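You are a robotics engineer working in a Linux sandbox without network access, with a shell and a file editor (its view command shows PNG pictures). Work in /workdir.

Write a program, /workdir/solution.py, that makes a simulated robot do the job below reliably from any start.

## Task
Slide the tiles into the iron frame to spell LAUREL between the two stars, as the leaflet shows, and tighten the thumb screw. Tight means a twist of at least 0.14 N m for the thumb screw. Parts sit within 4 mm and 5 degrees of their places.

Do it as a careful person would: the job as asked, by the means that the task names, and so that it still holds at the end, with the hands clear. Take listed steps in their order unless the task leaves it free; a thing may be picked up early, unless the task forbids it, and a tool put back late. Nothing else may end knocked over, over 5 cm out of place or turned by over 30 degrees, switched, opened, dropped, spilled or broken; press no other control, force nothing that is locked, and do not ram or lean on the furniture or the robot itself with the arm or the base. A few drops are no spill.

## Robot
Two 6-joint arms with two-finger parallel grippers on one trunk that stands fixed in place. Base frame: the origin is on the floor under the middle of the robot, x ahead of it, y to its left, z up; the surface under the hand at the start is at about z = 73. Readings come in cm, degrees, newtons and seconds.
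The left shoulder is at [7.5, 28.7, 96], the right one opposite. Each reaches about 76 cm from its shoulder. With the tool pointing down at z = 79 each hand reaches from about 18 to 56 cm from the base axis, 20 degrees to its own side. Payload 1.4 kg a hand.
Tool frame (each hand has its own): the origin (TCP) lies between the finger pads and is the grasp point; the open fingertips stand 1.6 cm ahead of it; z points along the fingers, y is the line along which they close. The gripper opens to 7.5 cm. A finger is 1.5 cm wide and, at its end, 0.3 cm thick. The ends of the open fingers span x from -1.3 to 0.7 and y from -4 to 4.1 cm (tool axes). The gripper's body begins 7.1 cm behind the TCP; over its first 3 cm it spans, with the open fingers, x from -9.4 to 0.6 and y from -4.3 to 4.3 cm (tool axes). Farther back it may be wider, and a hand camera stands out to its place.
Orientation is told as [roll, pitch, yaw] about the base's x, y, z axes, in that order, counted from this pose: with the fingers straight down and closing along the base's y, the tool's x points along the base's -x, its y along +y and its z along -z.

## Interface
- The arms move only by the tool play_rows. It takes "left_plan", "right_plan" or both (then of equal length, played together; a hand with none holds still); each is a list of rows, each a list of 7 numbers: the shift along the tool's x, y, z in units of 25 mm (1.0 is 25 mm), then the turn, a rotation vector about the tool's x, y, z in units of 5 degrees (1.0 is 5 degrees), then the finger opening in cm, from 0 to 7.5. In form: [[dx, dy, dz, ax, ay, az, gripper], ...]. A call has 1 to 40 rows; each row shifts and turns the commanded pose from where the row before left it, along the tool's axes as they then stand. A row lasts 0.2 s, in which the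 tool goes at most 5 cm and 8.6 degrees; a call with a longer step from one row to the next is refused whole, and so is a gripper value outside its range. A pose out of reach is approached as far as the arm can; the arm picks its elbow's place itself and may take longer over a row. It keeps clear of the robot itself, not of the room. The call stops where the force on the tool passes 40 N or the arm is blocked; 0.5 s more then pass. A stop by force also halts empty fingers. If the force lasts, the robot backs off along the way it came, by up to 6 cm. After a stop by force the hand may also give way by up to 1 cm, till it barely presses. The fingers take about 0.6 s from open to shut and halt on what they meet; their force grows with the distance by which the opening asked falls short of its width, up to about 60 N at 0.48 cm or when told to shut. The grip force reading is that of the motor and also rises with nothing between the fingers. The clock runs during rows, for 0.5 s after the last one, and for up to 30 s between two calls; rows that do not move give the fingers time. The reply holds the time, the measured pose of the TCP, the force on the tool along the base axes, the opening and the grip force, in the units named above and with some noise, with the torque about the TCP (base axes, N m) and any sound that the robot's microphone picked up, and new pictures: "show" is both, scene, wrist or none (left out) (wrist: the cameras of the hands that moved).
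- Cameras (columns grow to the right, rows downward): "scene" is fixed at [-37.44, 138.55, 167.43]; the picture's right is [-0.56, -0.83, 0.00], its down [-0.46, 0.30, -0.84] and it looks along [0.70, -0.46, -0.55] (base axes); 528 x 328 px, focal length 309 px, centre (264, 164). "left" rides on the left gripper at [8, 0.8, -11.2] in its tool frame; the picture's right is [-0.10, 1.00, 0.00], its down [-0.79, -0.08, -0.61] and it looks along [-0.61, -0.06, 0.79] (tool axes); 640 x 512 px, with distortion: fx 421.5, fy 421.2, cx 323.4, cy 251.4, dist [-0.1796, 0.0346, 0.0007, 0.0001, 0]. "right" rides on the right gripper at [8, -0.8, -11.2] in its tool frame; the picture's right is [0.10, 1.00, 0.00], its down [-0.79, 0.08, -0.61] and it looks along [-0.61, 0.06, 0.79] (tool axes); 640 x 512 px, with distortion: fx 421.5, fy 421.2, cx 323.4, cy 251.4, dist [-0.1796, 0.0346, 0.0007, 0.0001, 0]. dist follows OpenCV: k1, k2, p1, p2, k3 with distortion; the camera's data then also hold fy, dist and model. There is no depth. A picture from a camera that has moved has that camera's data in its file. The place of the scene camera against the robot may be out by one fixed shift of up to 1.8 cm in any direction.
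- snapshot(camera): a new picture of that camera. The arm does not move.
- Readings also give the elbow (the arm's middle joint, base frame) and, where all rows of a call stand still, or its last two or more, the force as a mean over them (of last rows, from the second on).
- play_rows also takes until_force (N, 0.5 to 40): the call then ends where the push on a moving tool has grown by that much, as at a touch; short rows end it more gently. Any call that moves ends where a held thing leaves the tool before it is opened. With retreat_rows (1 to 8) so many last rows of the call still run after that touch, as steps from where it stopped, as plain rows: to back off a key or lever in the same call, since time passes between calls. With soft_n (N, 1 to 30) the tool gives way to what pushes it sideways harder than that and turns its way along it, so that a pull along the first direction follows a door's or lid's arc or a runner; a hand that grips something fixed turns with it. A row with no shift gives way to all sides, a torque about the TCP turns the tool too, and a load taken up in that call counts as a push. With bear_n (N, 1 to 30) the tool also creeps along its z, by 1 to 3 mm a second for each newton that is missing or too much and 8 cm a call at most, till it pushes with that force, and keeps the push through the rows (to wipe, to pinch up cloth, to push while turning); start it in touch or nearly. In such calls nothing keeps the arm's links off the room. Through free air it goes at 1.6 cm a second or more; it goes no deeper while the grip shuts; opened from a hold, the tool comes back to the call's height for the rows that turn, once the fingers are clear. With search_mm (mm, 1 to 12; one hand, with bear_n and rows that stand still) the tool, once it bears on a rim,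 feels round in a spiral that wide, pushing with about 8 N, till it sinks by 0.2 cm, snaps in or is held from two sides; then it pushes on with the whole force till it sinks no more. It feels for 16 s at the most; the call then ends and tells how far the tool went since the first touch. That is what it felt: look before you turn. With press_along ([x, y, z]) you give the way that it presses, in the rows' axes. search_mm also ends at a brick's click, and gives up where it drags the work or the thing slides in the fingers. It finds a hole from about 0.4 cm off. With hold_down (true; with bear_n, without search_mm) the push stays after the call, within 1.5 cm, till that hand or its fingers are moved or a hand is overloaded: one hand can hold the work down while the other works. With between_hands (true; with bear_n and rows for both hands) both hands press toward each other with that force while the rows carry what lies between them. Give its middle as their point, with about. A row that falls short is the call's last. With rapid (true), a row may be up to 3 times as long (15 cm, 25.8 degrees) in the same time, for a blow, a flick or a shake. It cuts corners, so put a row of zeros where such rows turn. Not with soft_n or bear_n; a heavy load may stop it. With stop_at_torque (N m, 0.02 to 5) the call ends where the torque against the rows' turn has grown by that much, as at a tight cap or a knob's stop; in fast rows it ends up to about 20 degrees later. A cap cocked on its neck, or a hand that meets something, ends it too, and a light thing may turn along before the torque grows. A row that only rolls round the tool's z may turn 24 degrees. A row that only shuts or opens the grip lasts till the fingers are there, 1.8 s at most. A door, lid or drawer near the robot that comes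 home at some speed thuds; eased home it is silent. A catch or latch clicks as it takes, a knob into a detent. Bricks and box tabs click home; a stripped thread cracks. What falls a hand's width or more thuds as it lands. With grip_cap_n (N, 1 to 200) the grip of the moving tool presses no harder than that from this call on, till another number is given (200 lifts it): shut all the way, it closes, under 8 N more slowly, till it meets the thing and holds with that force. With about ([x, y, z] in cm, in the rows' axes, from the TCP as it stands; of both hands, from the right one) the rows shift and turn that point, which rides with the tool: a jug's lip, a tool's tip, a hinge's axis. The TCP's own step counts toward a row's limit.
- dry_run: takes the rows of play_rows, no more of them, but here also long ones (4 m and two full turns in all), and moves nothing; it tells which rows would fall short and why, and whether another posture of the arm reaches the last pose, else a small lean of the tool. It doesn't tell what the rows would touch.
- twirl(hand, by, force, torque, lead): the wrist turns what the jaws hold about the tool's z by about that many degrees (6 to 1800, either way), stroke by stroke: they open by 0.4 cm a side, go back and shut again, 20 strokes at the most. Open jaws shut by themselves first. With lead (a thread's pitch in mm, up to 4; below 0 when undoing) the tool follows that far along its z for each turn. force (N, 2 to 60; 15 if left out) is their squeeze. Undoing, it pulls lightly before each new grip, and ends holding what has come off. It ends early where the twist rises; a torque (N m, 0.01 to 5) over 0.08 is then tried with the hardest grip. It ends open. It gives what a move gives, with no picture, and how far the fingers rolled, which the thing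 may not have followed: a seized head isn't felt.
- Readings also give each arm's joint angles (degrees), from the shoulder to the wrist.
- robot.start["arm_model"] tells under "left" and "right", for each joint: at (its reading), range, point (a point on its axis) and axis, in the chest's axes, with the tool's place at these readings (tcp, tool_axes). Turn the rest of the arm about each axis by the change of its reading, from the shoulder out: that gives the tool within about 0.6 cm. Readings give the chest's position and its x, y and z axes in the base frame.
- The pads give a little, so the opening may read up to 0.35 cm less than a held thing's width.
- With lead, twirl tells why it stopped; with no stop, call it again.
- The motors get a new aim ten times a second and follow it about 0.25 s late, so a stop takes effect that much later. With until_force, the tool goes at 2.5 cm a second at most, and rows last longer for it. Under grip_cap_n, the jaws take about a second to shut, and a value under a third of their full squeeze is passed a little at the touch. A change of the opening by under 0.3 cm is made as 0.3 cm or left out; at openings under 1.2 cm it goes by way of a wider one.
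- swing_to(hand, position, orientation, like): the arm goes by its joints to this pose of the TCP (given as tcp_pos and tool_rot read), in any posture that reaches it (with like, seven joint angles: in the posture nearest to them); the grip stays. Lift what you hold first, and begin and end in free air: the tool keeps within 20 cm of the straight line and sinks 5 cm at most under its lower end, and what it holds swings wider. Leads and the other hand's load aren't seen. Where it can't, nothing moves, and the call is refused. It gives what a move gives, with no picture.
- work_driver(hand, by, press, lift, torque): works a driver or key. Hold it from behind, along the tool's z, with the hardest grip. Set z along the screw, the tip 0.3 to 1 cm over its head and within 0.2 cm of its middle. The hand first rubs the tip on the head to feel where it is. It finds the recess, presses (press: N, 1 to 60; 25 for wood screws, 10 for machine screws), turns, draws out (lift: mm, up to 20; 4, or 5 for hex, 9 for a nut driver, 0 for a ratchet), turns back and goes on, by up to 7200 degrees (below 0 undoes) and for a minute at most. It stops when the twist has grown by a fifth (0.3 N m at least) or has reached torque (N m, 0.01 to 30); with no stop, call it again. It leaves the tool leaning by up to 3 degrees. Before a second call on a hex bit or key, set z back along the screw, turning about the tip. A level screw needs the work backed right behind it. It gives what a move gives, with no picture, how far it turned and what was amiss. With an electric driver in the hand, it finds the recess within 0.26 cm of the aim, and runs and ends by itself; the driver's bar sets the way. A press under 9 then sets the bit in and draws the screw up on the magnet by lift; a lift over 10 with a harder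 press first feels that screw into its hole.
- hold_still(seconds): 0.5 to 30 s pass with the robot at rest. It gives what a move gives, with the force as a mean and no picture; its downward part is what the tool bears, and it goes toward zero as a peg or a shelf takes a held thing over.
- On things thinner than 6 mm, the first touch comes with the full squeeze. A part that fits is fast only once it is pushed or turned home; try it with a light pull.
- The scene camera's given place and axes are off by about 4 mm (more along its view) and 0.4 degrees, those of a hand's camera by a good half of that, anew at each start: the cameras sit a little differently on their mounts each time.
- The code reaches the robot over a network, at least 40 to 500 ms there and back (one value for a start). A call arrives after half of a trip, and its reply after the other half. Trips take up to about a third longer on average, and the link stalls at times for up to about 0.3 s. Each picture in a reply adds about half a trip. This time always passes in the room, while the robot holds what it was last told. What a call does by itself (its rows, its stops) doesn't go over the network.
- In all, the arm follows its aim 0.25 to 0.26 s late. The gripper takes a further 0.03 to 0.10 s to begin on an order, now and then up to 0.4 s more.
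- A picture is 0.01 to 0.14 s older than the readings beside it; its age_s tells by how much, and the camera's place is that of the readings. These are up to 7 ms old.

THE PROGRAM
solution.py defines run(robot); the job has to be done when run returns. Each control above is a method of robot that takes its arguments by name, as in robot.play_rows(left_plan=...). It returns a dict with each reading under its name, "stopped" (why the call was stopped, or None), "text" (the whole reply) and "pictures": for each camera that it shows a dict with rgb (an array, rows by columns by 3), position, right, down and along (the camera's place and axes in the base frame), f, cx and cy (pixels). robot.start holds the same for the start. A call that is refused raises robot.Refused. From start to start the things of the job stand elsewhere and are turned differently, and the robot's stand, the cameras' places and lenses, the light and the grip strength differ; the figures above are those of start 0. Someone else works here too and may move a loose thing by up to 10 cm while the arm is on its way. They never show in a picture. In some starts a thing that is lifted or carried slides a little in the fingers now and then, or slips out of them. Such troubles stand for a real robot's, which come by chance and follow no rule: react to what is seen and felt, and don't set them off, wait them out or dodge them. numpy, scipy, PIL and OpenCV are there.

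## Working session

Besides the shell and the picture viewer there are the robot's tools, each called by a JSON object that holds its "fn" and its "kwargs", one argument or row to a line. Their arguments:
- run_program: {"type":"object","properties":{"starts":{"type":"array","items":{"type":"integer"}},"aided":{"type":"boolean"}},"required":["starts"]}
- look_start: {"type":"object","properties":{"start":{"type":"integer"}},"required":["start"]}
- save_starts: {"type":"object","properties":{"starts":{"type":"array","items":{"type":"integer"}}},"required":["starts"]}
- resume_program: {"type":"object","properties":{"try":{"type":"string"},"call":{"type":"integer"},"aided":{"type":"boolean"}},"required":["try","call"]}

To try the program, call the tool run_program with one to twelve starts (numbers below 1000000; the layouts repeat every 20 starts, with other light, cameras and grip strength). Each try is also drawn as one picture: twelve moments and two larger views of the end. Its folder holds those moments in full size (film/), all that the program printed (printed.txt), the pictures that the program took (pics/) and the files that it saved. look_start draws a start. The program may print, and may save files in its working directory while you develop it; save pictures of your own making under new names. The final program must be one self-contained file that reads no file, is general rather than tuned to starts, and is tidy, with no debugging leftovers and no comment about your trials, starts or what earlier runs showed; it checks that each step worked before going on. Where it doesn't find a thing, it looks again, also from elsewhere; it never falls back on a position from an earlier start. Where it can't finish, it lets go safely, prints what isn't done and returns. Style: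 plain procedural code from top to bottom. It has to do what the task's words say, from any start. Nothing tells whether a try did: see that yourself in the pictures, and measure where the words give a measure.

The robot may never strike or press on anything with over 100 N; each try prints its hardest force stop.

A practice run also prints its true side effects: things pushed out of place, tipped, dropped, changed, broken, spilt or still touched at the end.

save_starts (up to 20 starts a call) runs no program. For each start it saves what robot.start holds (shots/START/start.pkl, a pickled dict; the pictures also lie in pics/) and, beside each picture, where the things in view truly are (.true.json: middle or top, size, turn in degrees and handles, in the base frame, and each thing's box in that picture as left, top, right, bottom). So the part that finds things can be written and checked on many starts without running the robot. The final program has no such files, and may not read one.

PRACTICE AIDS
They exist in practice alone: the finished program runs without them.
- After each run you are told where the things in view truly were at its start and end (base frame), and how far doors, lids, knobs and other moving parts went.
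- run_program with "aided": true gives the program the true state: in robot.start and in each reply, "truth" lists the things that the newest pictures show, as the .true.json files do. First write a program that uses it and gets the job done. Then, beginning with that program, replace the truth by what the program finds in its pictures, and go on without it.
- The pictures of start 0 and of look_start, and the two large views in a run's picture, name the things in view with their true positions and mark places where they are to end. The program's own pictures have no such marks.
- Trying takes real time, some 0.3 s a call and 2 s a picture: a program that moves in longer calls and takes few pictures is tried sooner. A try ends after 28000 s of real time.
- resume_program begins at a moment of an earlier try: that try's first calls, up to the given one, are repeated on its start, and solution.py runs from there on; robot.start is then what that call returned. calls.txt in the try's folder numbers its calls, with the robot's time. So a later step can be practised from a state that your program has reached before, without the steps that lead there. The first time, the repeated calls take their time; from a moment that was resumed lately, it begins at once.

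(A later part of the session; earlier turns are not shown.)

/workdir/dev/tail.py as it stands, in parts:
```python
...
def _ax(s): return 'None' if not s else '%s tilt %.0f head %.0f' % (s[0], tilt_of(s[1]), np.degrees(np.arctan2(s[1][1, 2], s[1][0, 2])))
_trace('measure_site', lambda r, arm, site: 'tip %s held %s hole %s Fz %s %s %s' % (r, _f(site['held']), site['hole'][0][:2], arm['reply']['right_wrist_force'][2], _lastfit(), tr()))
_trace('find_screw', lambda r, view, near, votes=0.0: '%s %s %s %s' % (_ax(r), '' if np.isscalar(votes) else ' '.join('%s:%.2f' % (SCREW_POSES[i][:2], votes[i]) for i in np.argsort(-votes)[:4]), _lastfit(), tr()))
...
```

{"fn": "resume_program", "kwargs": {
  "try": "014_start12",
  "call": 281,
  "aided": true
}}

```text
start 12: the program ran to its end; ended at 707 s after 145 calls; force stops 0; side effects: none; picture: runs/030_start12/film.png
truly, at the start (base frame, cm): star tile middle [56.1, 22.5, 75.6], turned -88.0 degrees; letter l tile middle [45.4, -20.5, 75.6], turned -93.0 degrees; letter a tile middle [56.1, -27.5, 75.6], turned -89.0 degrees; letter u tile middle [45.4, 29.5, 75.6], turned 88.0 degrees; letter r tile middle [56.1, -20.5, 75.6], turned -92.0 degrees; letter e tile middle [45.4, -27.5, 75.6], turned -87.0 degrees; letter l tile middle [56.1, 29.5, 75.6], turned 91.0 degrees; star tile middle [45.4, 22.5, 75.6], turned -91.0 degrees; thumb screw middle [64.4, -24.0, 76.1], turned -90.0 degrees
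truly, at the end (base frame, cm): star tile middle [46.8, -10.7, 75.5], turned -91.0 degrees; letter l tile middle [47.0, 10.5, 75.5], turned -90.0 degrees; letter a tile middle [46.9, 7.0, 75.5], turned -90.0 degrees; letter u tile middle [46.9, 3.5, 75.5], turned -90.0 degrees; letter r tile middle [46.9, 0.0, 75.5], turned -90.0 degrees; letter e tile middle [46.9, -3.6, 75.5], turned -91.0 degrees; letter l tile middle [46.9, -7.1, 75.5], turned -90.0 degrees; star tile middle [47.0, 14.0, 75.5], turned -90.0 degrees; thumb screw middle [46.8, -13.1, 75.8], turned -110.0 degrees; iron frame middle [46.9, 1.0, 75.3], turned -90.0 degrees; tile work board middle [55.4, 1.0, 74.2], turned -90.0 degrees
.86/69 T[46.9, -13.1, 76.0] t0 y-15.0
[117 653s] fit_screw grip_screw [ 46.71 -13.31  76.46] tilt 2 head 107 in hand [0.5  0.17 0.02] [12. -1.] w 4.46 s:0.67/54 T[46.9, -13.1, 76.0] t0 y-15.0
[118 654s] grip_screw w 2.67 grip 51.0
[119 662s] spin 180 True yaw -67 torque [-0.03, 0.02, 0.05] F [-1.7, -0.1, -0.4] T[46.9, -13.1, 75.9] t0 y165.0
[121 668s] spin -180 True yaw 112 torque [-0.02, 0.0, -0.01] F [-1.7, -0.1, 0.7] T[46.9, -13.1, 75.9] t0 y165.0
[122 668s] fit_screw grip_screw [ 46.56 -13.26  76.24] tilt 3 head 118 in hand [ 0.57 -0.04 -0.33] [14.  1.] w 4.46 s:0.84/67 T[46.9, -13.1, 75.9] t0 y165.0
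[124 670s] fit_screw grip_screw [ 46.63 -13.2   76.34] tilt 3 head 105 in hand [ 0.62  0.52 -0.18] [13. -1.] w 4.46 s:0.78/62 T[46.9, -13.1, 75.9] t0 y165.0
[126 671s] fit_screw grip_screw [ 46.61 -13.26  76.28] tilt 2 head 80 in hand [0.51 0.18 0.06] [12. -1.] w 4.46 s:0.75/61 T[46.9, -13.1, 75.9] t0 y165.0
[127 672s] grip_screw w 2.65 grip 51.2
[128 679s] spin 180 True yaw -67 torque [-0.03, -0.06, 0.1] F [0.6, 0.0, 2.9] T[46.9, -13.1, 75.9] t0 y-14.0
[130 686s] spin -180 True yaw 111 torque [-0.01, -0.05, -0.02] F [-2.3, -1.3, 1.0] T[46.9, -13.1, 75.9] t0 y-14.0
[131 686s] fit_screw grip_screw [ 46.59 -13.22  76.19] tilt 2 head 90 in hand [ 0.62 -0.46  0.21] [13.  0.] w 4.46 s:0.74/59 T[46.9, -13.1, 75.9] t0 y-14.0
[133 687s] fit_screw grip_screw [ 46.65 -13.22  76.31] tilt 3 head 104 in hand [0.59 0.14 0.19] [13. -1.] w 4.46 s:0.81/65 T[46.9, -13.1, 75.9] t0 y-14.0
[134 689s] grip_screw w 2.65 grip 51.3
[135 692s] REPLY play_rows stopped in row 15 (right hand): the torque grew by the amount asked; the commanded pose is now the measured one 
[136 693s] spin 180 False yaw 30 torque [0.02, 0.0, -0.03] F [0.4, 0.4, 1.2] T[46.9, -13.1, 75.8] t0 y-97.0
[137 694s] spin 3 True yaw 29 torque [0.06, 0.04, 0.18] F [0.7, 0.8, 0.3] T[46.8, -13.1, 75.8] t0 y-98.0
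[138 696s] spin 3 True yaw 26 torque [0.02, 0.03, 0.24] F [0.6, 0.1, -0.5] T[46.8, -13.1, 75.8] t0 y-101.0
[139 697s] spin 3 True yaw 23 torque [0.12, 0.06, 0.2] F [1.2, 0.5, 0.5] T[46.8, -13.1, 75.8] t0 y-104.0
[140 698s] spin 3 True yaw 20 torque [-0.12, -0.02, 0.24] F [1.3, -0.1, 0.8] T[46.8, -13.1, 75.8] t0 y-107.0
[141 699s] spin 3 True yaw 17 torque [0.05, 0.04, 0.28] F [0.5, 0.6, 0.2] T[46.8, -13.1, 75.8] t0 y-109.0
[142 700s] spin 3 True yaw 15 torque [0.05, 0.0, 0.41] F [0.1, -0.3, -0.5] T[46.8, -13.1, 75.8] t0 y-110.0
[142 700s] tighten_screw -> True
[144 704s] fasten_screw -> True
[145 707s] END
```

```bash
cd /workdir/runs && cut -c1-200 030_start12/printed.txt | sed 's/measure_site //' | head -120
```

```text
[2 485s] find_screw [ 64.32 -24.36  76.52] tilt 4 head 66 (0, 0):5.54 (51, 210):5.19 (70, 54):5.17 (51, 270):5.17 s:0.84/75 T[64.4, -24.0, 76.1] t0 y-90.0
[4 493s] find_screw [ 64.62 -24.07  77.19] tilt 2 head -64 (0, 0):10.80 (25, 192):10.04 (51, 180):9.99 (25, 216):9.96 s:0.79/71 T[64.4, -24.0, 76.1] t0 y-90.0
[6 498s] find_screw [ 64.57 -24.25  77.03] tilt 2 head 41 (0, 0):15.97 (25, 192):14.85 (51, 180):14.82 (51, 210):14.80 s:0.79/70 T[64.4, -24.0, 76.1] t0 y-90.0
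[6 498s] cheapest_pose (64.41 -24.39 76.43 | 0.0 -32.0 41.6) cost 2
[8 502s] fit_screw grip_screw [ 64.38 -24.31  76.61] tilt 4 head 51 in hand [ 0.23  0.12 -2.94] [36.  0.] w 4.51 s:0.83/74 T[64.4, -24.0, 76.1] t0 y-90.0
[10 504s] fit_screw grip_screw [ 64.25 -23.97  76.62] tilt 3 head 63 in hand [0.83 0.47 0.33] [35.  1.] w 4.51 s:0.78/73 T[64.4, -24.0, 76.1] t0 y-90.0
[12 506s] fit_screw grip_screw [ 64.32 -24.    76.71] tilt 3 head 54 in hand [0.84 0.04 0.45] [35.  1.] w 4.51 s:0.78/70 T[64.4, -24.0, 76.1] t0 y-90.0
[13 507s] grip_screw w 2.67 grip 51.0
[15 509s] fit_screw pick_screw [ 64.16 -24.14  78.5 ] tilt 3 head 37 in hand [0.85 0.02 0.32] [34.  0.] w 2.67 s:0.84/77 T[64.1, -24.0, 78.0] t1 y-90.0
[17 513s] tip [-0.5  -1.45  1.33] held (0.80 0.02 0.20 | -0.8 34.1 0.0) hole [-0.06 -2.55] Fz -1.8 s:0.85/77 t:0.97/87 T[47.1, -14.6, 77.6] t1 y-110.0
[19 516s] tip [-0.48 -0.65  0.23] held (0.78 0.02 0.21 | -0.5 33.8 0.0) hole [-0.06 -2.46] Fz 0.2 s:0.87/80 t:0.97/70 T[46.8, -13.8, 76.5] t1 y-110.0
[21 517s] tip [-0.34 -0.59  0.08] held (0.83 0.02 0.15 | -0.5 33.7 0.0) hole [-0.12 -2.43] Fz 0.3 s:0.90/83 t:0.97/67 T[46.8, -13.7, 76.4] t1 y-110.0
[23 518s] tip [-0.28 -0.    0.12] held (0.78 0.02 0.21 | -0.5 34.1 0.0) hole [-0.12 -2.43] Fz 1.0 s:0.82/75 t:0.97/63 T[46.7, -13.1, 76.4] t1 y-109.0
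[25 519s] tip [-0.28 -0.01  0.12] held (0.80 0.01 0.19 | -0.5 34.1 0.0) hole [-0.12 -2.43] Fz 2.5 s:0.88/80 t:1.00/66 T[46.7, -13.1, 76.4] t1 y-109.0
[27 520s] tip [-0.2  -0.    0.12] held (0.80 0.01 0.18 | -0.3 33.9 0.0) hole [-0.12 -2.43] Fz 3.7 s:0.84/76 t:1.00/66 T[46.7, -13.1, 76.4] t2 y-109.0
[29 521s] tip [ 0.09  0.14 -0.05] held (0.80 0.02 0.05 | 3.7 39.3 0.2) hole [-0.12 -2.43] Fz 5.4 s:0.86/82 t:0.97/66 T[46.9, -13.1, 76.3] t5 y-110.0
[31 522s] tip [ 0.13  0.12 -0.07] held (0.87 0.02 0.00 | 3.0 39.1 0.2) hole [-0.12 -2.43] Fz 6.8 s:0.74/70 t:0.97/66 T[46.9, -13.1, 76.3] t5 y-110.0
[33 523s] tip [ 0.06  0.1  -0.04] held (0.83 0.02 0.05 | 2.4 38.7 0.2) hole [-0.12 -2.43] Fz 7.7 s:0.83/78 t:0.99/67 T[46.9, -13.1, 76.3] t5 y-110.0
[35 524s] tip [ 0.07  0.08 -0.04] held (0.86 0.01 0.02 | 2.4 38.7 0.2) hole [-0.12 -2.43] Fz 8.0 s:0.87/83 t:0.97/67 T[46.9, -13.1, 76.3] t5 y-110.0
[37 525s] tip [-0.    0.09 -0.02] held (0.82 0.02 0.09 | 2.1 38.9 0.2) hole [-0.12 -2.43] Fz 9.0 s:0.84/79 t:0.97/66 T[46.9, -13.1, 76.3] t5 y-110.0
[39 526s] tip [ 0.07  0.09 -0.04] held (0.85 0.02 0.05 | 1.9 38.7 0.2) hole [-0.12 -2.43] Fz 6.8 s:0.84/80 t:0.96/65 T[46.9, -13.1, 76.3] t5 y-110.0
[41 527s] tip [-0.08  0.05  0.02] held (0.82 0.02 0.11 | 1.2 39.1 0.2) hole [-0.12 -2.43] Fz 8.7 s:0.85/81 t:0.97/66 T[46.9, -13.1, 76.3] t5 y-110.0
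[43 528s] tip [-0.06  0.06  0.01] held (0.83 0.02 0.10 | 1.4 39.1 0.2) hole [-0.12 -2.43] Fz 9.6 s:0.90/86 t:0.96/65 T[47.0, -13.1, 76.3] t5 y-110.0
[45 529s] tip [-0.09  0.03  0.02] held (0.82 0.02 0.13 | 0.3 39.3 0.2) hole [-0.12 -2.43] Fz 8.9 s:0.89/85 t:1.00/68 T[47.0, -13.1, 76.3] t6 y-110.0
[47 530s] tip [-0.08  0.04  0.02] held (0.83 0.02 0.12 | 0.7 39.2 0.2) hole [-0.12 -2.43] Fz 10.3 s:0.87/83 t:1.00/68 T[47.0, -13.1, 76.3] t6 y-110.0
[49 531s] tip [ 0.01  0.06 -0.02] held (0.87 0.02 0.07 | 0.9 38.9 0.2) hole [-0.12 -2.43] Fz 11.2 s:0.86/81 t:0.97/67 T[47.0, -13.1, 76.3] t6 y-110.0
[51 532s] tip [ 0.04  0.06 -0.04] held (0.88 0.02 0.07 | 0.6 38.8 0.2) hole [-0.12 -2.43] Fz 10.4 s:0.89/84 t:0.97/67 T[47.0, -13.1, 76.3] t6 y-110.0
[51 532s] feel_for_hole -> False
[53 535s] tip [-0.56 -0.87  1.25] held (0.80 0.03 0.18 | 1.0 38.2 0.2) hole [-0.09 -2.4 ] Fz -2.6 s:0.94/88 t:0.99/84 T[46.8, -14.1, 77.6] t1 y-110.0
[55 538s] tip [-0.13 -0.59  0.48] held (0.84 0.02 0.13 | 0.4 38.5 0.2) hole [-0.09 -2.37] Fz 1.1 s:0.84/79 t:0.96/77 T[47.0, -13.7, 76.8] t1 y-111.0
[57 539s] tip [-0.17 -0.3   0.45] held (0.81 0.02 0.17 | 0.7 38.3 0.2) hole [-0.09 -2.37] Fz -0.6 s:0.84/80 t:1.00/75 T[46.9, -13.4, 76.8] t1 y-110.0
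[59 540s] tip [-0.16 -0.1   0.39] held (0.84 0.02 0.13 | 1.0 37.8 0.2) hole [-0.09 -2.37] Fz -0.6 s:0.91/86 t:0.99/70 T[46.8, -13.3, 76.7] t1 y-110.0
[61 541s] tip [-0.15 -0.04  0.22] held (0.85 0.02 0.12 | 1.0 37.7 0.2) hole [-0.09 -2.37] Fz -0.2 s:0.92/87 t:0.97/67 T[46.7, -13.2, 76.6] t1 y-110.0
[63 542s] tip [-0.16 -0.    0.07] held (0.82 0.02 0.15 | 0.4 38.3 0.2) hole [-0.09 -2.37] Fz -1.0 s:0.84/80 t:0.96/65 T[46.7, -13.2, 76.4] t1 y-110.0
[65 543s] tip [ 0.02 -0.12 -0.06] held (0.96 0.02 -0.10 | 0.8 38.8 0.2) hole [-0.09 -2.37] Fz 1.0 s:0.58/55 t:0.97/66 T[46.9, -13.1, 76.2] t0 y-110.0
[67 544s] tip [ 0.18 -0.08 -0.12] held (1.00 0.03 -0.17 | 0.9 38.1 0.2) hole [-0.09 -2.37] Fz 4.4 s:0.77/72 t:0.93/62 T[46.9, -13.1, 76.2] t0 y-110.0
[67 544s] feel_for_hole -> True
[68 549s] spin 90 True yaw -67 torque [0.14, -0.31, 0.01] F [-4.5, -2.8, 1.8] T[46.9, -13.1, 76.2] t0 y160.0
[69 550s] start_screw -> True
[74 564s] fit_screw grip_screw [ 46.61 -13.33  76.6 ] tilt 3 head 89 in hand [ 0.53  0.54 -2.66] [13. -1.] w 4.46 s:0.78/66 T[46.9, -13.1, 76.2] t0 y160.0
[76 566s] fit_screw grip_screw [ 46.66 -13.3   76.64] tilt 3 head 113 in hand [0.72 0.27 0.1 ] [13. -0.] w 4.46 s:0.68/54 T[46.9, -13.1, 76.2] t0 y160.0
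[78 567s] fit_screw grip_screw [ 46.66 -13.24  76.69] tilt 4 head 110 in hand [0.7  0.24 0.06] [14. -1.] w 4.46 s:0.85/67 T[46.9, -13.1, 76.2] t0 y160.0
[80 568s] fit_screw grip_screw [ 46.7  -13.31  76.74] tilt 3 head 104 in hand [0.52 0.04 0.02] [13. -0.] w 4.46 s:0.87/69 T[46.9, -13.1, 76.2] t0 y160.0
[81 570s] grip_screw w 2.65 grip 50.8
[82 577s] spin 180 True yaw -67 torque [0.03, -0.14, 0.02] F [-3.0, -0.7, 0.5] T[46.9, -13.1, 76.2] t0 y-19.0
[84 584s] spin -180 True yaw 112 torque [-0.01, -0.03, 0.0] F [-1.6, -1.4, -0.5] T[46.9, -13.1, 76.2] t0 y-19.0
[85 584s] fit_screw grip_screw [ 46.66 -13.31  76.68] tilt 2 head 98 in hand [ 0.72  0.01 -0.03] [12. -1.] w 4.46 s:0.74/59 T[46.9, -13.1, 76.2] t0 y-19.0
[86 585s] grip_screw w 2.67 grip 51.0
[87 593s] spin 180 True yaw -68 torque [0.03, -0.09, 0.04] F [-1.1, 0.8, -0.5] T[46.8, -13.1, 76.1] t0 y161.0
[89 599s] spin -180 True yaw 112 torque [0.01, -0.03, -0.03] F [-1.4, -0.3, -0.1] T[46.8, -13.1, 76.1] t0 y161.0
[90 599s] fit_screw grip_screw [ 46.54 -13.25  76.51] tilt 3 head 116 in hand [ 0.76  0.11 -0.88] [13. -0.] w 4.46 s:0.78/63 T[46.8, -13.1, 76.1] t0 y161.0
[92 601s] fit_screw grip_screw [ 46.55 -13.28  76.52] tilt 3 head 114 in hand [0.59 0.19 0.1 ] [13. -0.] w 4.46 s:0.79/63 T[46.8, -13.1, 76.1] t0 y161.0
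[93 602s] grip_screw w 2.67 grip 51.1
[94 609s] spin 180 True yaw -67 torque [-0.1, -0.03, 0.03] F [-1.8, -0.9, 0.6] T[46.9, -13.1, 76.1] t0 y-18.0
[96 616s] spin -180 True yaw 111 torque [0.02, -0.06, 0.01] F [0.4, 1.1, -0.4] T[46.9, -13.1, 76.1] t0 y-17.0
[97 616s] fit_screw grip_screw [ 46.52 -13.13  76.39] tilt 2 head 129 in hand [ 1.1  -0.8   0.64] [11.  2.] w 4.46 s:0.86/54 T[46.9, -13.1, 76.1] t0 y-17.0
[99 617s] fit_screw grip_screw [ 46.62 -13.21  76.51] tilt 4 head 93 in hand [0.43 0.28 0.03] [13. -2.] w 4.46 s:0.81/65 T[46.9, -13.1, 76.1] t0 y-17.0
[100 619s] grip_screw w 2.67 grip 50.6
[101 626s] spin 180 True yaw -67 torque [-0.04, -0.14, 0.07] F [1.9, 1.2, -0.1] T[46.9, -13.1, 76.0] t0 y164.0
[103 632s] spin -179 True yaw 112 torque [0.0, 0.0, -0.04] F [-0.5, -0.2, -0.7] T[46.9, -13.1, 76.0] t0 y164.0
[104 632s] fit_screw grip_screw [ 46.61 -13.25  76.47] tilt 3 head 92 in hand [ 0.32 -0.41 -0.3 ] [14. -0.] w 4.46 s:0.75/60 T[46.9, -13.1, 76.0] t0 y164.0
[106 634s] fit_screw grip_screw [ 46.67 -13.32  76.37] tilt 4 head 86 in hand [0.56 0.08 0.12] [13. -2.] w 4.46 s:0.81/65 T[46.9, -13.1, 76.0] t0 y164.0
[107 635s] grip_screw w 2.67 grip 50.8
[108 642s] spin 180 True yaw -67 torque [-0.01, -0.17, 0.02] F [-0.9, -1.0, 0.2] T[46.9, -13.1, 76.0] t0 y-15.0
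[110 649s] spin -179 True yaw 111 torque [-0.03, 0.04, -0.02] F [1.4, 0.7, -1.1] T[46.9, -13.1, 76.0] t0 y-15.0
[111 649s] fit_screw grip_screw [ 46.63 -13.25  76.38] tilt 4 head 95 in hand [ 0.71 -0.61  0.37] [14.  0.] w 4.46 s:0.75/60 T[46.9, -13.1, 76.0] t0 y-15.0
[113 650s] fit_screw grip_screw [ 46.67 -13.23  76.44] tilt 3 head 86 in hand [ 0.59  0.35 -0.04] [12. -2.] w 4.46 s:0.74/59 T[46.9, -13.1, 76.0] t0 y-15.0
[115 652s] fit_screw grip_screw [ 46.61 -13.25  76.38] tilt 3 head 84 in hand [ 0.52  0.25 -0.06] [13. -2.] w 4.46 s:0.86/69 T[46.9, -13.1, 76.0] t0 y-15.0
[117 653s] fit_screw grip_screw [ 46.71 -13.31  76.46] tilt 2 head 107 in hand [0.5  0.17 0.02] [12. -1.] w 4.46 s:0.67/54 T[46.9, -13.1, 76.0] t0 y-15.0
[118 654s] grip_screw w 2.67 grip 51.0
[119 662s] spin 180 True yaw -67 torque [-0.03, 0.02, 0.05] F [-1.7, -0.1, -0.4] T[46.9, -13.1, 75.9] t0 y165.0
[121 668s] spin -180 True yaw 112 torque [-0.02, 0.0, -0.01] F [-1.7, -0.1, 0.7] T[46.9, -13.1, 75.9] t0 y165.0
[122 668s] fit_screw grip_screw [ 46.56 -13.26  76.24] tilt 3 head 118 in hand [ 0.57 -0.04 -0.33] [14.  1.] w 4.46 s:0.84/67 T[46.9, -13.1, 75.9] t0 y165.0
[124 670s] fit_screw grip_screw [ 46.63 -13.2   76.34] tilt 3 head 105 in hand [ 0.62  0.52 -0.18] [13. -1.] w 4.46 s:0.78/62 T[46.9, -13.1, 75.9] t0 y165.0
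[126 671s] fit_screw grip_screw [ 46.61 -13.26  76.28] tilt 2 head 80 in hand [0.51 0.18 0.06] [12. -1.] w 4.46 s:0.75/61 T[46.9, -13.1, 75.9] t0 y165.0
[127 672s] grip_screw w 2.65 grip 51.2
[128 679s] spin 180 True yaw -67 torque [-0.03, -0.06, 0.1] F [0.6, 0.0, 2.9] T[46.9, -13.1, 75.9] t0 y-14.0
[130 686s] spin -180 True yaw 111 torque [-0.01, -0.05, -0.02] F [-2.3, -1.3, 1.0] T[46.9, -13.1, 75.9] t0 y-14.0
[131 686s] fit_screw grip_screw [ 46.59 -13.22  76.19] tilt 2 head 90 in hand [ 0.62 -0.46  0.21] [13.  0.] w 4.46 s:0.74/59 T[46.9, -13.1, 75.9] t0 y-14.0
[133 687s] fit_screw grip_screw [ 46.65 -13.22  76.31] tilt 3 head 104 in hand [0.59 0.14 0.19] [13. -1.] w 4.46 s:0.81/65 T[46.9, -13.1, 75.9] t0 y-14.0
[134 689s] grip_screw w 2.65 grip 51.3
[135 692s] REPLY play_rows stopped in row 15 (right hand): the torque grew by the amount asked; the commanded pose is now the measured one 
[136 693s] spin 180 False yaw 30 torque [0.02, 0.0, -0.03] F [0.4, 0.4, 1.2] T[46.9, -13.1, 75.8] t0 y-97.0
[137 694s] spin 3 True yaw 29 torque [0.06, 0.04, 0.18] F [0.7, 0.8, 0.3] T[46.8, -13.1, 75.8] t0 y-98.0
[138 696s] spin 3 True yaw 26 torque [0.02, 0.03, 0.24] F [0.6, 0.1, -0.5] T[46.8, -13.1, 75.8] t0 y-101.0
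[139 697s] spin 3 True yaw 23 torque [0.12, 0.06, 0.2] F [1.2, 0.5, 0.5] T[46.8, -13.1, 75.8] t0 y-104.0
[140 698s] spin 3 True yaw 20 torque [-0.12, -0.02, 0.24] F [1.3, -0.1, 0.8] T[46.8, -13.1, 75.8] t0 y-107.0
[141 699s] spin 3 True yaw 17 torque [0.05, 0.04, 0.28] F [0.5, 0.6, 0.2] T[46.8, -13.1, 75.8] t0 y-109.0
[142 700s] spin 3 True yaw 15 torque [0.05, 0.0, 0.41] F [0.1, -0.3, -0.5] T[46.8, -13.1, 75.8] t0 y-110.0
[142 700s] tighten_screw -> True
[144 704s] fasten_screw -> True
[145 707s] END
```

```bash
cd /workdir/dev && ls -la && cat build.sh && cat p1_head.py p2_arm.py
```

```text
total 164
drwxr-xr-x 2 agent agent  4096 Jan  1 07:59 .
drwxr-xr-x 7 agent agent  4096 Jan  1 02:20 ..
-rw-r--r-- 1 agent agent   787 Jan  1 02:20 base.py
-rwxr-xr-x 1 agent agent   320 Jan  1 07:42 build.sh
-rw-r--r-- 1 agent agent   619 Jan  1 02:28 cam.py
-rw-r--r-- 1 agent agent   552 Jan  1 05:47 crops.py
-rw-r--r-- 1 agent agent  2157 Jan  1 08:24 env.py
-rw-r--r-- 1 agent agent  1290 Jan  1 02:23 kin.py
-rw-r--r-- 1 agent agent   636 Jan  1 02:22 mont.py
-rw-r--r-- 1 agent agent  3641 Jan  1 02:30 motion0.py
-rw-r--r-- 1 agent agent   476 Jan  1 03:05 moves.py
-rw-r--r-- 1 agent agent  5107 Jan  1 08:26 p1_head.py
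-rw-r--r-- 1 agent agent  7961 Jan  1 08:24 p2_arm.py
-rw-r--r-- 1 agent agent 20568 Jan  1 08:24 p3_vision.py
-rw-r--r-- 1 agent agent 14635 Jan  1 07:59 p4_job.py
-rw-r--r-- 1 agent agent 10694 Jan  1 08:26 p5_screw.py
-rw-r--r-- 1 agent agent   789 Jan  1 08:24 p6_run.py
-rw-r--r-- 1 agent agent   455 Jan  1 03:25 pics.py
-rw-r--r-- 1 agent agent  1873 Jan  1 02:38 refine.py
-rw-r--r-- 1 agent agent  3319 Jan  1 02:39 refine2.py
-rw-r--r-- 1 agent agent   755 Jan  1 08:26 resume.py
-rw-r--r-- 1 agent agent  6368 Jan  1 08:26 tail.py
-rw-r--r-- 1 agent agent  1932 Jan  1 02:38 test_v.py
-rw-r--r-- 1 agent agent  1319 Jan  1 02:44 test_v2.py
-rw-r--r-- 1 agent agent  9395 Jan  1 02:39 vision0.py
-rw-r--r-- 1 agent agent  1074 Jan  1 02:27 zoom.py
#!/bin/bash
# build.sh [extra files]  -> solution.py
cd /workdir/dev
{ cat p1_head.py; echo; cat p2_arm.py; echo; echo; cat p3_vision.py p4_job.py p5_screw.py p6_run.py; for f in "$@"; do cat $f; done; } > ../solution.py
python -c "import ast,sys; ast.parse(open('/workdir/solution.py').read())" && wc -l ../solution.py
"""Slide the tiles of the house sign into the iron frame and tighten the thumb screw.

Lengths are in cm. A pose is (place, axes) in the base frame. The readings are some degrees off,
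so each close move is steered by the hand camera, which sees fingers and work in one picture.

Own axes of the things:
  hand   origin between the lowest corners of the fingertips, z up the fingers, x away from the camera
  tile   origin in the middle of its face, z out of the face, x toward the top of the letter
  frame  origin on its floor in the middle of the open end, z up, y along the channel
  screw  origin in the middle of its head, z away from its tip
"""
import cv2
import numpy as np
from scipy.spatial.transform import Rotation

SIGN = "*LAUREL*"
TABLE = 73.0
TILE_LENGTH, TILE_WIDTH, TILE_THICKNESS = 7.5, 3.5, 0.7
CHANNEL_LENGTH = 29.85
BAY_LENGTH = 5.4                        # the part of the channel that has no lips
HOLE = np.array([0.0, 1.11, 0.0])
SCREW_RIMS = (((1.15, 2.4), (1.335, 2.2), (1.335, 1.28)),  # head, collar and thread as (radius, height)
              ((0.55, 1.28), (0.55, 0.5)), ((0.28, 0.5), (0.28, 0.0)))
SCREW_LENGTH, SCREW_WIDTH = 1.75, 2.67  # from its tip to the middle of its head, and across the head
SCREW_TURNS = 7                         # more than it takes to bring it home
SCREW_REST = 51                         # its tilt when it lies on rim and tip
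SCREW_POSES = [(tilt, yaw, bonus)       # the bonus favours those in which it needs nothing to lean on
               for tilt, step, bonus in ((0, 360, 0.2), (25, 24, 0), (SCREW_REST, 15, 0.1), (70, 18, 0),
                                         (90, 15, 0.1), (120, 18, 0), (150, 30, 0), (180, 360, 0.1))
               for yaw in range(0, 360, step)]

GLYPH_NAMES = "*LAURE"
GLYPHS = """
............ .+++++...... .....++..... .++++...+++. .++++++..... .+++++++++..
............ .+###++..... ....+##+.... ++###+..+#+. .+######+... ++########+.
.....++..... ..###....... ....+##+.... .+##+....++. .+##+.+##+.. ..###....++.
.....++..... ..###....... ....+###.... .+##+....++. .+##+..##+.. ..###....++.
....+##+.... ..###....... ...+++##+... .+##+....++. .+##+..+#+.. ..###.......
....+##+.... ..###....... ...+++##+... .+##+....++. .+##+..+#+.. ..###...+...
..++#++#++.. ..###....... ...++.##+... .+##+....++. .+##+.+##+.. ..###+++#...
+####..####+ ..###....... ..++..+##... .+##+....++. .+###+##+... ..#######...
..++#++#++.. ..###....... ..+#+++##+.. .+##+....++. .+##+###.... ..###+.+#...
....+##+.... ..###....... ..+#+++##+.. .+##+....++. .+##++##+... ..###...+...
....+##+.... ..###.....++ ..++...+##.. .+##+....++. .+##+.+##... ..###.....+.
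.....++..... ..###.....++ .++....+##+. ..##+...+#.. .+##+.+##+.. ..###.....++
.....++..... .+###....+#+ .++....+##+. ..+##+++#+.. .+##+..+##.. ..###+...+#+
............ ++#########. +##+...+###+ ...+####+... +###++.+##+. ++#########+
............ .++++++++++. .++....++++. .....++..... .++++...+++. .++++++++++.
"""

AHEAD, LEFT, UP = np.eye(3)
JOINTS = [0, 1, 3, 4, 5, 6]             # the third of the seven readings is no joint
FLIP = np.diag([-1.0, 1.0, -1.0])       # hand axes in tool axes
FINGERTIP = np.array([0.55, 0.0, 1.6])  # hand origin in the tool frame
PIVOT = np.array([8.0, 0.0, -11.2])     # the point of the tool frame that the readings place best
STAND_FRONT, STAND_TOP = 19.4, 89.0     # a hand camera has to stay ahead of this x or above this z
WIDE = 7.5
CLEAR = TABLE + 7                       # empty fingers pass over everything at this height
CARRY = TABLE + 4.9                     # fingertip height at which a held tile passes over everything
TILE_SQUEEZE, SCREW_SQUEEZE = 30, 50
NOSE_DOWN = 6                           # degrees by which a tile's far end leads into the channel
PUSH_OPENING, SCREW_OPENING = TILE_WIDTH + 0.9, SCREW_WIDTH + 1.8
SCREW_LEAN = 36                         # with the fingers at this angle to the screw, the camera sees its tip
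TWIST = 0.24                            # N m on top of the wrist's friction, with a margin over the 0.14 asked
RED, BLUE, INK, BRASS = range(4)        # layers of a view


# ---------------------------------------------------------------- poses

def unit(v):
    return v / np.linalg.norm(v, axis=-1, keepdims=True)


def turn(vector):
    return cv2.Rodrigues(np.asarray(vector, float))[0]


def turn_of(R):
    return Rotation.from_matrix(R).as_rotvec()


def angles(roll=0.0, pitch=0.0, yaw=0.0):
    return Rotation.from_euler("xyz", [roll, pitch, yaw], degrees=True).as_matrix()


def angles_of(R):
    return Rotation.from_matrix(R).as_euler("xyz", degrees=True)


def tilt_of(R):
    return np.degrees(np.arccos(np.clip(R[2, 2], -1, 1)))


def at(x=0.0, y=0.0, z=0.0, roll=0.0, pitch=0.0, yaw=0.0):
    return np.array([x, y, z], float), angles(roll, pitch, yaw)


def chain(*poses):
    p, R = poses[0]
    for p1, R1 in poses[1:]:
        p, R = p + R @ p1, R @ R1
    return p, R


def undo(pose):
    return -pose[1].T @ pose[0], pose[1].T


def seen_from(origin, pose):
    return chain(undo(origin), pose)


def shifted(pose, by):
    return pose[0] + by, pose[1]


# ---------------------------------------------------------------- arms

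def new_arm(robot, hand):
    start, model = robot.start, robot.start["arm_model"][hand]
    limits = np.array(model["range"])[JOINTS]
    arm = dict(robot=robot, hand=hand, side=1 if hand == "left" else -1, model=model,
               low=limits[:, 0] + 0.5, high=limits[:, 1] - 0.5,
               chest=np.array(start["chest position"]),
               tool=Rotation.from_matrix(np.array(model["tool_axes"]).T).as_matrix(),
               lag=np.outer([-1, 1], [0.2, 0.9, 0.4, 0.3, 0.25, 0.25]),  # degrees, going down and up
               bend=np.eye(3), levelled=False, tint=np.ones(3), grip=WIDE)
    take_readings(arm, start)
    picture = start["pictures"][hand]
    axes = Rotation.from_matrix(np.array([picture[k] for k in ("right", "down", "along")]).T)
    arm["mount"] = seen_from(arm["pose"], (np.array(picture["position"]), axes.as_matrix()))
    reset_aim(arm)
    return arm


def forward(arm, q):
    """The TCP's pose and its Jacobian at the joint angles q."""
    model, R, origin = arm["model"], np.eye(3), arm["chest"]
    axes, points = [], []
    for angle, j in zip(q, JOINTS):
        axis, point = unit(np.array(model["axis"][j])), np.array(model["point"][j])
        axes.append(R @ axis)
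        points.append(R @ point + origin)
        step = turn(axis * np.radians(angle - model["at"][j]))
        origin, R = R @ (point - step @ point) + origin, R @ step
    p, axes = R @ model["tcp"] + origin, np.array(axes)
    return (p, R @ arm["tool"]), np.vstack([np.cross(axes, p - np.array(points)).T, 20 * axes.T])


def inverse(arm, tcp, q):
    """The joint angles nearest to q that give this TCP pose, and by how much they miss it."""
    for _ in range(40):
        (p, R), J = forward(arm, q)
        miss = np.r_[tcp[0] - p, 20 * turn_of(tcp[1] @ R.T)]
        if np.linalg.norm(miss) < 0.003:
            break
        step = np.degrees(np.linalg.solve(J.T @ J + 0.2 * np.eye(6), J.T @ miss))
        q = np.clip(q + step * min(1, 20 / np.abs(step).max()), arm["low"], arm["high"])
    return q, np.linalg.norm(miss)


def tcp_for(arm, pose):
    """The reading at which the hand truly has this pose."""
    true_axes = pose[1] @ FLIP
    axes = arm["bend"].T @ true_axes
    return pose[0] + true_axes @ (PIVOT - FINGERTIP) - axes @ PIVOT, axes


def in_reach(arm, *poses, elbow=30):
    """Whether the hand can take all these poses: clear of the stand, the elbow this much bent, no joint at its end."""
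    for pose in poses:
        camera = chain(pose, arm["mount"])[0]
        if pose[0][0] < STAND_FRONT + 4 or (camera[0] < STAND_FRONT and camera[2] < STAND_TOP):
            return False
        q, miss = inverse(arm, tcp_for(arm, pose), np.array([0.0, 45, 70, 45, 90, 0]))
        if miss > 0.05 or q[2] < elbow or min((q - arm["low"]).min(), (arm["high"] - q).min()) < 4:
            return False
    return True


def take_readings(arm, reply):
    hand = arm["hand"]
    p, R = arm["tcp"] = np.array(reply[hand + "_tcp_pos"]), angles(*reply[hand + "_tool_rot"]) @ FLIP
    true_axes = arm["bend"] @ R
    arm["pose"] = p + R @ PIVOT + true_axes @ (FINGERTIP - PIVOT), true_axes @ FLIP
    arm["q"] = inverse(arm, (p, R), np.array(reply[hand + "_joint angles"])[JOINTS])[0]
    arm["width"], arm["reply"] = reply[hand + "_width"], reply


def reset_aim(arm):
    """Make the commanded pose known again by commanding the one that the arm has."""
    hand, reply = arm["hand"], arm["reply"]
    arm["aim"] = arm["tcp"]
    try:
        take_readings(arm, arm["robot"].swing_to(hand=hand, position=reply[hand + "_tcp_pos"],
                                                 orientation=reply[hand + "_tool_rot"],
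                                                 like=reply[hand + "_joint angles"]))
    except arm["robot"].Refused:
        pass


def play(arm, rows, **options):
    """Play rows of any number. True if they ran to their end."""
    for first in range(0, len(rows), 40):
        plan = [[float(v) for v in row] for row in rows[first:first + 40]]
        take_readings(arm, arm["robot"].play_rows(**{arm["hand"] + "_plan": plan}, **options))
        if arm["reply"]["stopped"] or "out of reach" in arm["reply"]["text"]:
            stopped = arm["reply"]["stopped"]
            reset_aim(arm)
            return not stopped and first + 40 >= len(rows)
    return True


def move(arm, *poses, pace=2.5, touching=False, **options):
    """Take the hand through the poses on straight lines, at up to pace cm a row.

    Friction keeps each joint behind its command, so the command leads it by that lag,
    which is learnt from the moves in free air. True if the move was not stopped.
    """
    q = reached = start = arm["q"]
    way, rows = np.zeros(6), []
    corners = [np.r_[p, angles_of(R)] for p, R in (arm["pose"], *poses)]
    for a, b in zip(corners, corners[1:]):
        count = 1 + int(np.ceil(1.5 * max(np.linalg.norm((b - a)[:3]) / pace, np.linalg.norm((b - a)[3:]) / 6)))
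        for share in (1 - np.cos(np.pi * np.arange(1, count + 1) / count)) / 2:
            q = inverse(arm, tcp_for(arm, at(*(a + share * (b - a)))), q)[0]
            moves = np.abs(q - reached) > 0.04
            way, reached = np.where(moves, np.sign(q - reached), way), np.where(moves, q, reached)
            led = np.clip(q + arm["lag"].mean(0) + way * np.diff(arm["lag"], axis=0)[0] / 2, arm["low"], arm["high"])
            rows += rows_to(arm, forward(arm, led)[0])
    aim = arm["aim"]
    done = play(arm, rows, **options)
    if arm["aim"] is aim and not touching:
        for j in np.flatnonzero(way * (arm["q"] - start) > 0.3):
            k = int(way[j] > 0)
            arm["lag"][k, j] += 0.25 * np.clip(led[j] - arm["q"][j] - arm["lag"][k, j], -0.6, 0.6)
    return done


def nudge(arm, out=0.0, aside=0.0, up=0.0, count=1):
    """Shift the commanded pose away from the shoulder, round it to the left and up.

    Such a step is exact as long as each joint goes on the way that it last went.
    """
    shoulder = arm["chest"] + arm["model"]["point"][0]
    reach = (arm["pose"][0] - shoulder) * [1, 1, 0]
    step = chain(at(*shoulder + (out * unit(reach) + up * UP) / count,
                    yaw=np.degrees(aside / count / np.linalg.norm(reach))), at(*-shoulder))
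    return play(arm, [row for _ in range(count) for row in rows_to(arm, chain(step, arm["aim"]))])


def spin(arm, point, by, step=6, **options):
    """Turn the hand clockwise about the vertical through this point."""
    count, down = int(np.ceil(abs(by) / step)), FLIP @ arm["pose"][1].T @ -UP
    about = FINGERTIP + FLIP @ arm["pose"][1].T @ (point - arm["pose"][0])
    arm["aim"] = chain(arm["aim"], (about, turn(down * np.radians(by))), at(*-about))
    return play(arm, [[0, 0, 0, *(down * by / count / 5), arm["grip"]]] * count, about=about.tolist(), **options)


def rows_to(arm, tcp):
    """The rows, mostly one, that take the commanded pose to tcp."""
    shift, R = seen_from(arm["aim"], tcp)
    swing = turn_of(R)
    count = 1 + int(max(np.linalg.norm(shift) / 4.8, np.degrees(np.linalg.norm(swing)) / 8.4))
    arm["aim"] = tcp
    return [[*(turn(swing * k / count).T @ shift / count / 2.5), *(np.degrees(swing) / count / 5), arm["grip"]]
            for k in range(count)]


def set_grip(arm, opening, **options):
    arm["grip"] = opening
    play(arm, [[0] * 6 + [opening]] * 3, **options)


def travel(arm, goal, height, pace=3.0):
    """Go up until the fingertips are at least this high, then across, then down to the goal."""
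    way = [shifted(pose, UP * (height - pose[0][2])) for pose in (arm["pose"], goal) if pose[0][2] < height - 0.2]
    return move(arm, *way, goal, pace=pace)


def rise(arm, by):
    return move(arm, shifted(arm["pose"], by * UP), pace=1.0)


def park(arm):
    home = at(24, 28 * arm["side"], TABLE + 17)
    if np.linalg.norm(arm["pose"][0] - home[0]) > 3:
        travel(arm, home, CLEAR, pace=4)
```

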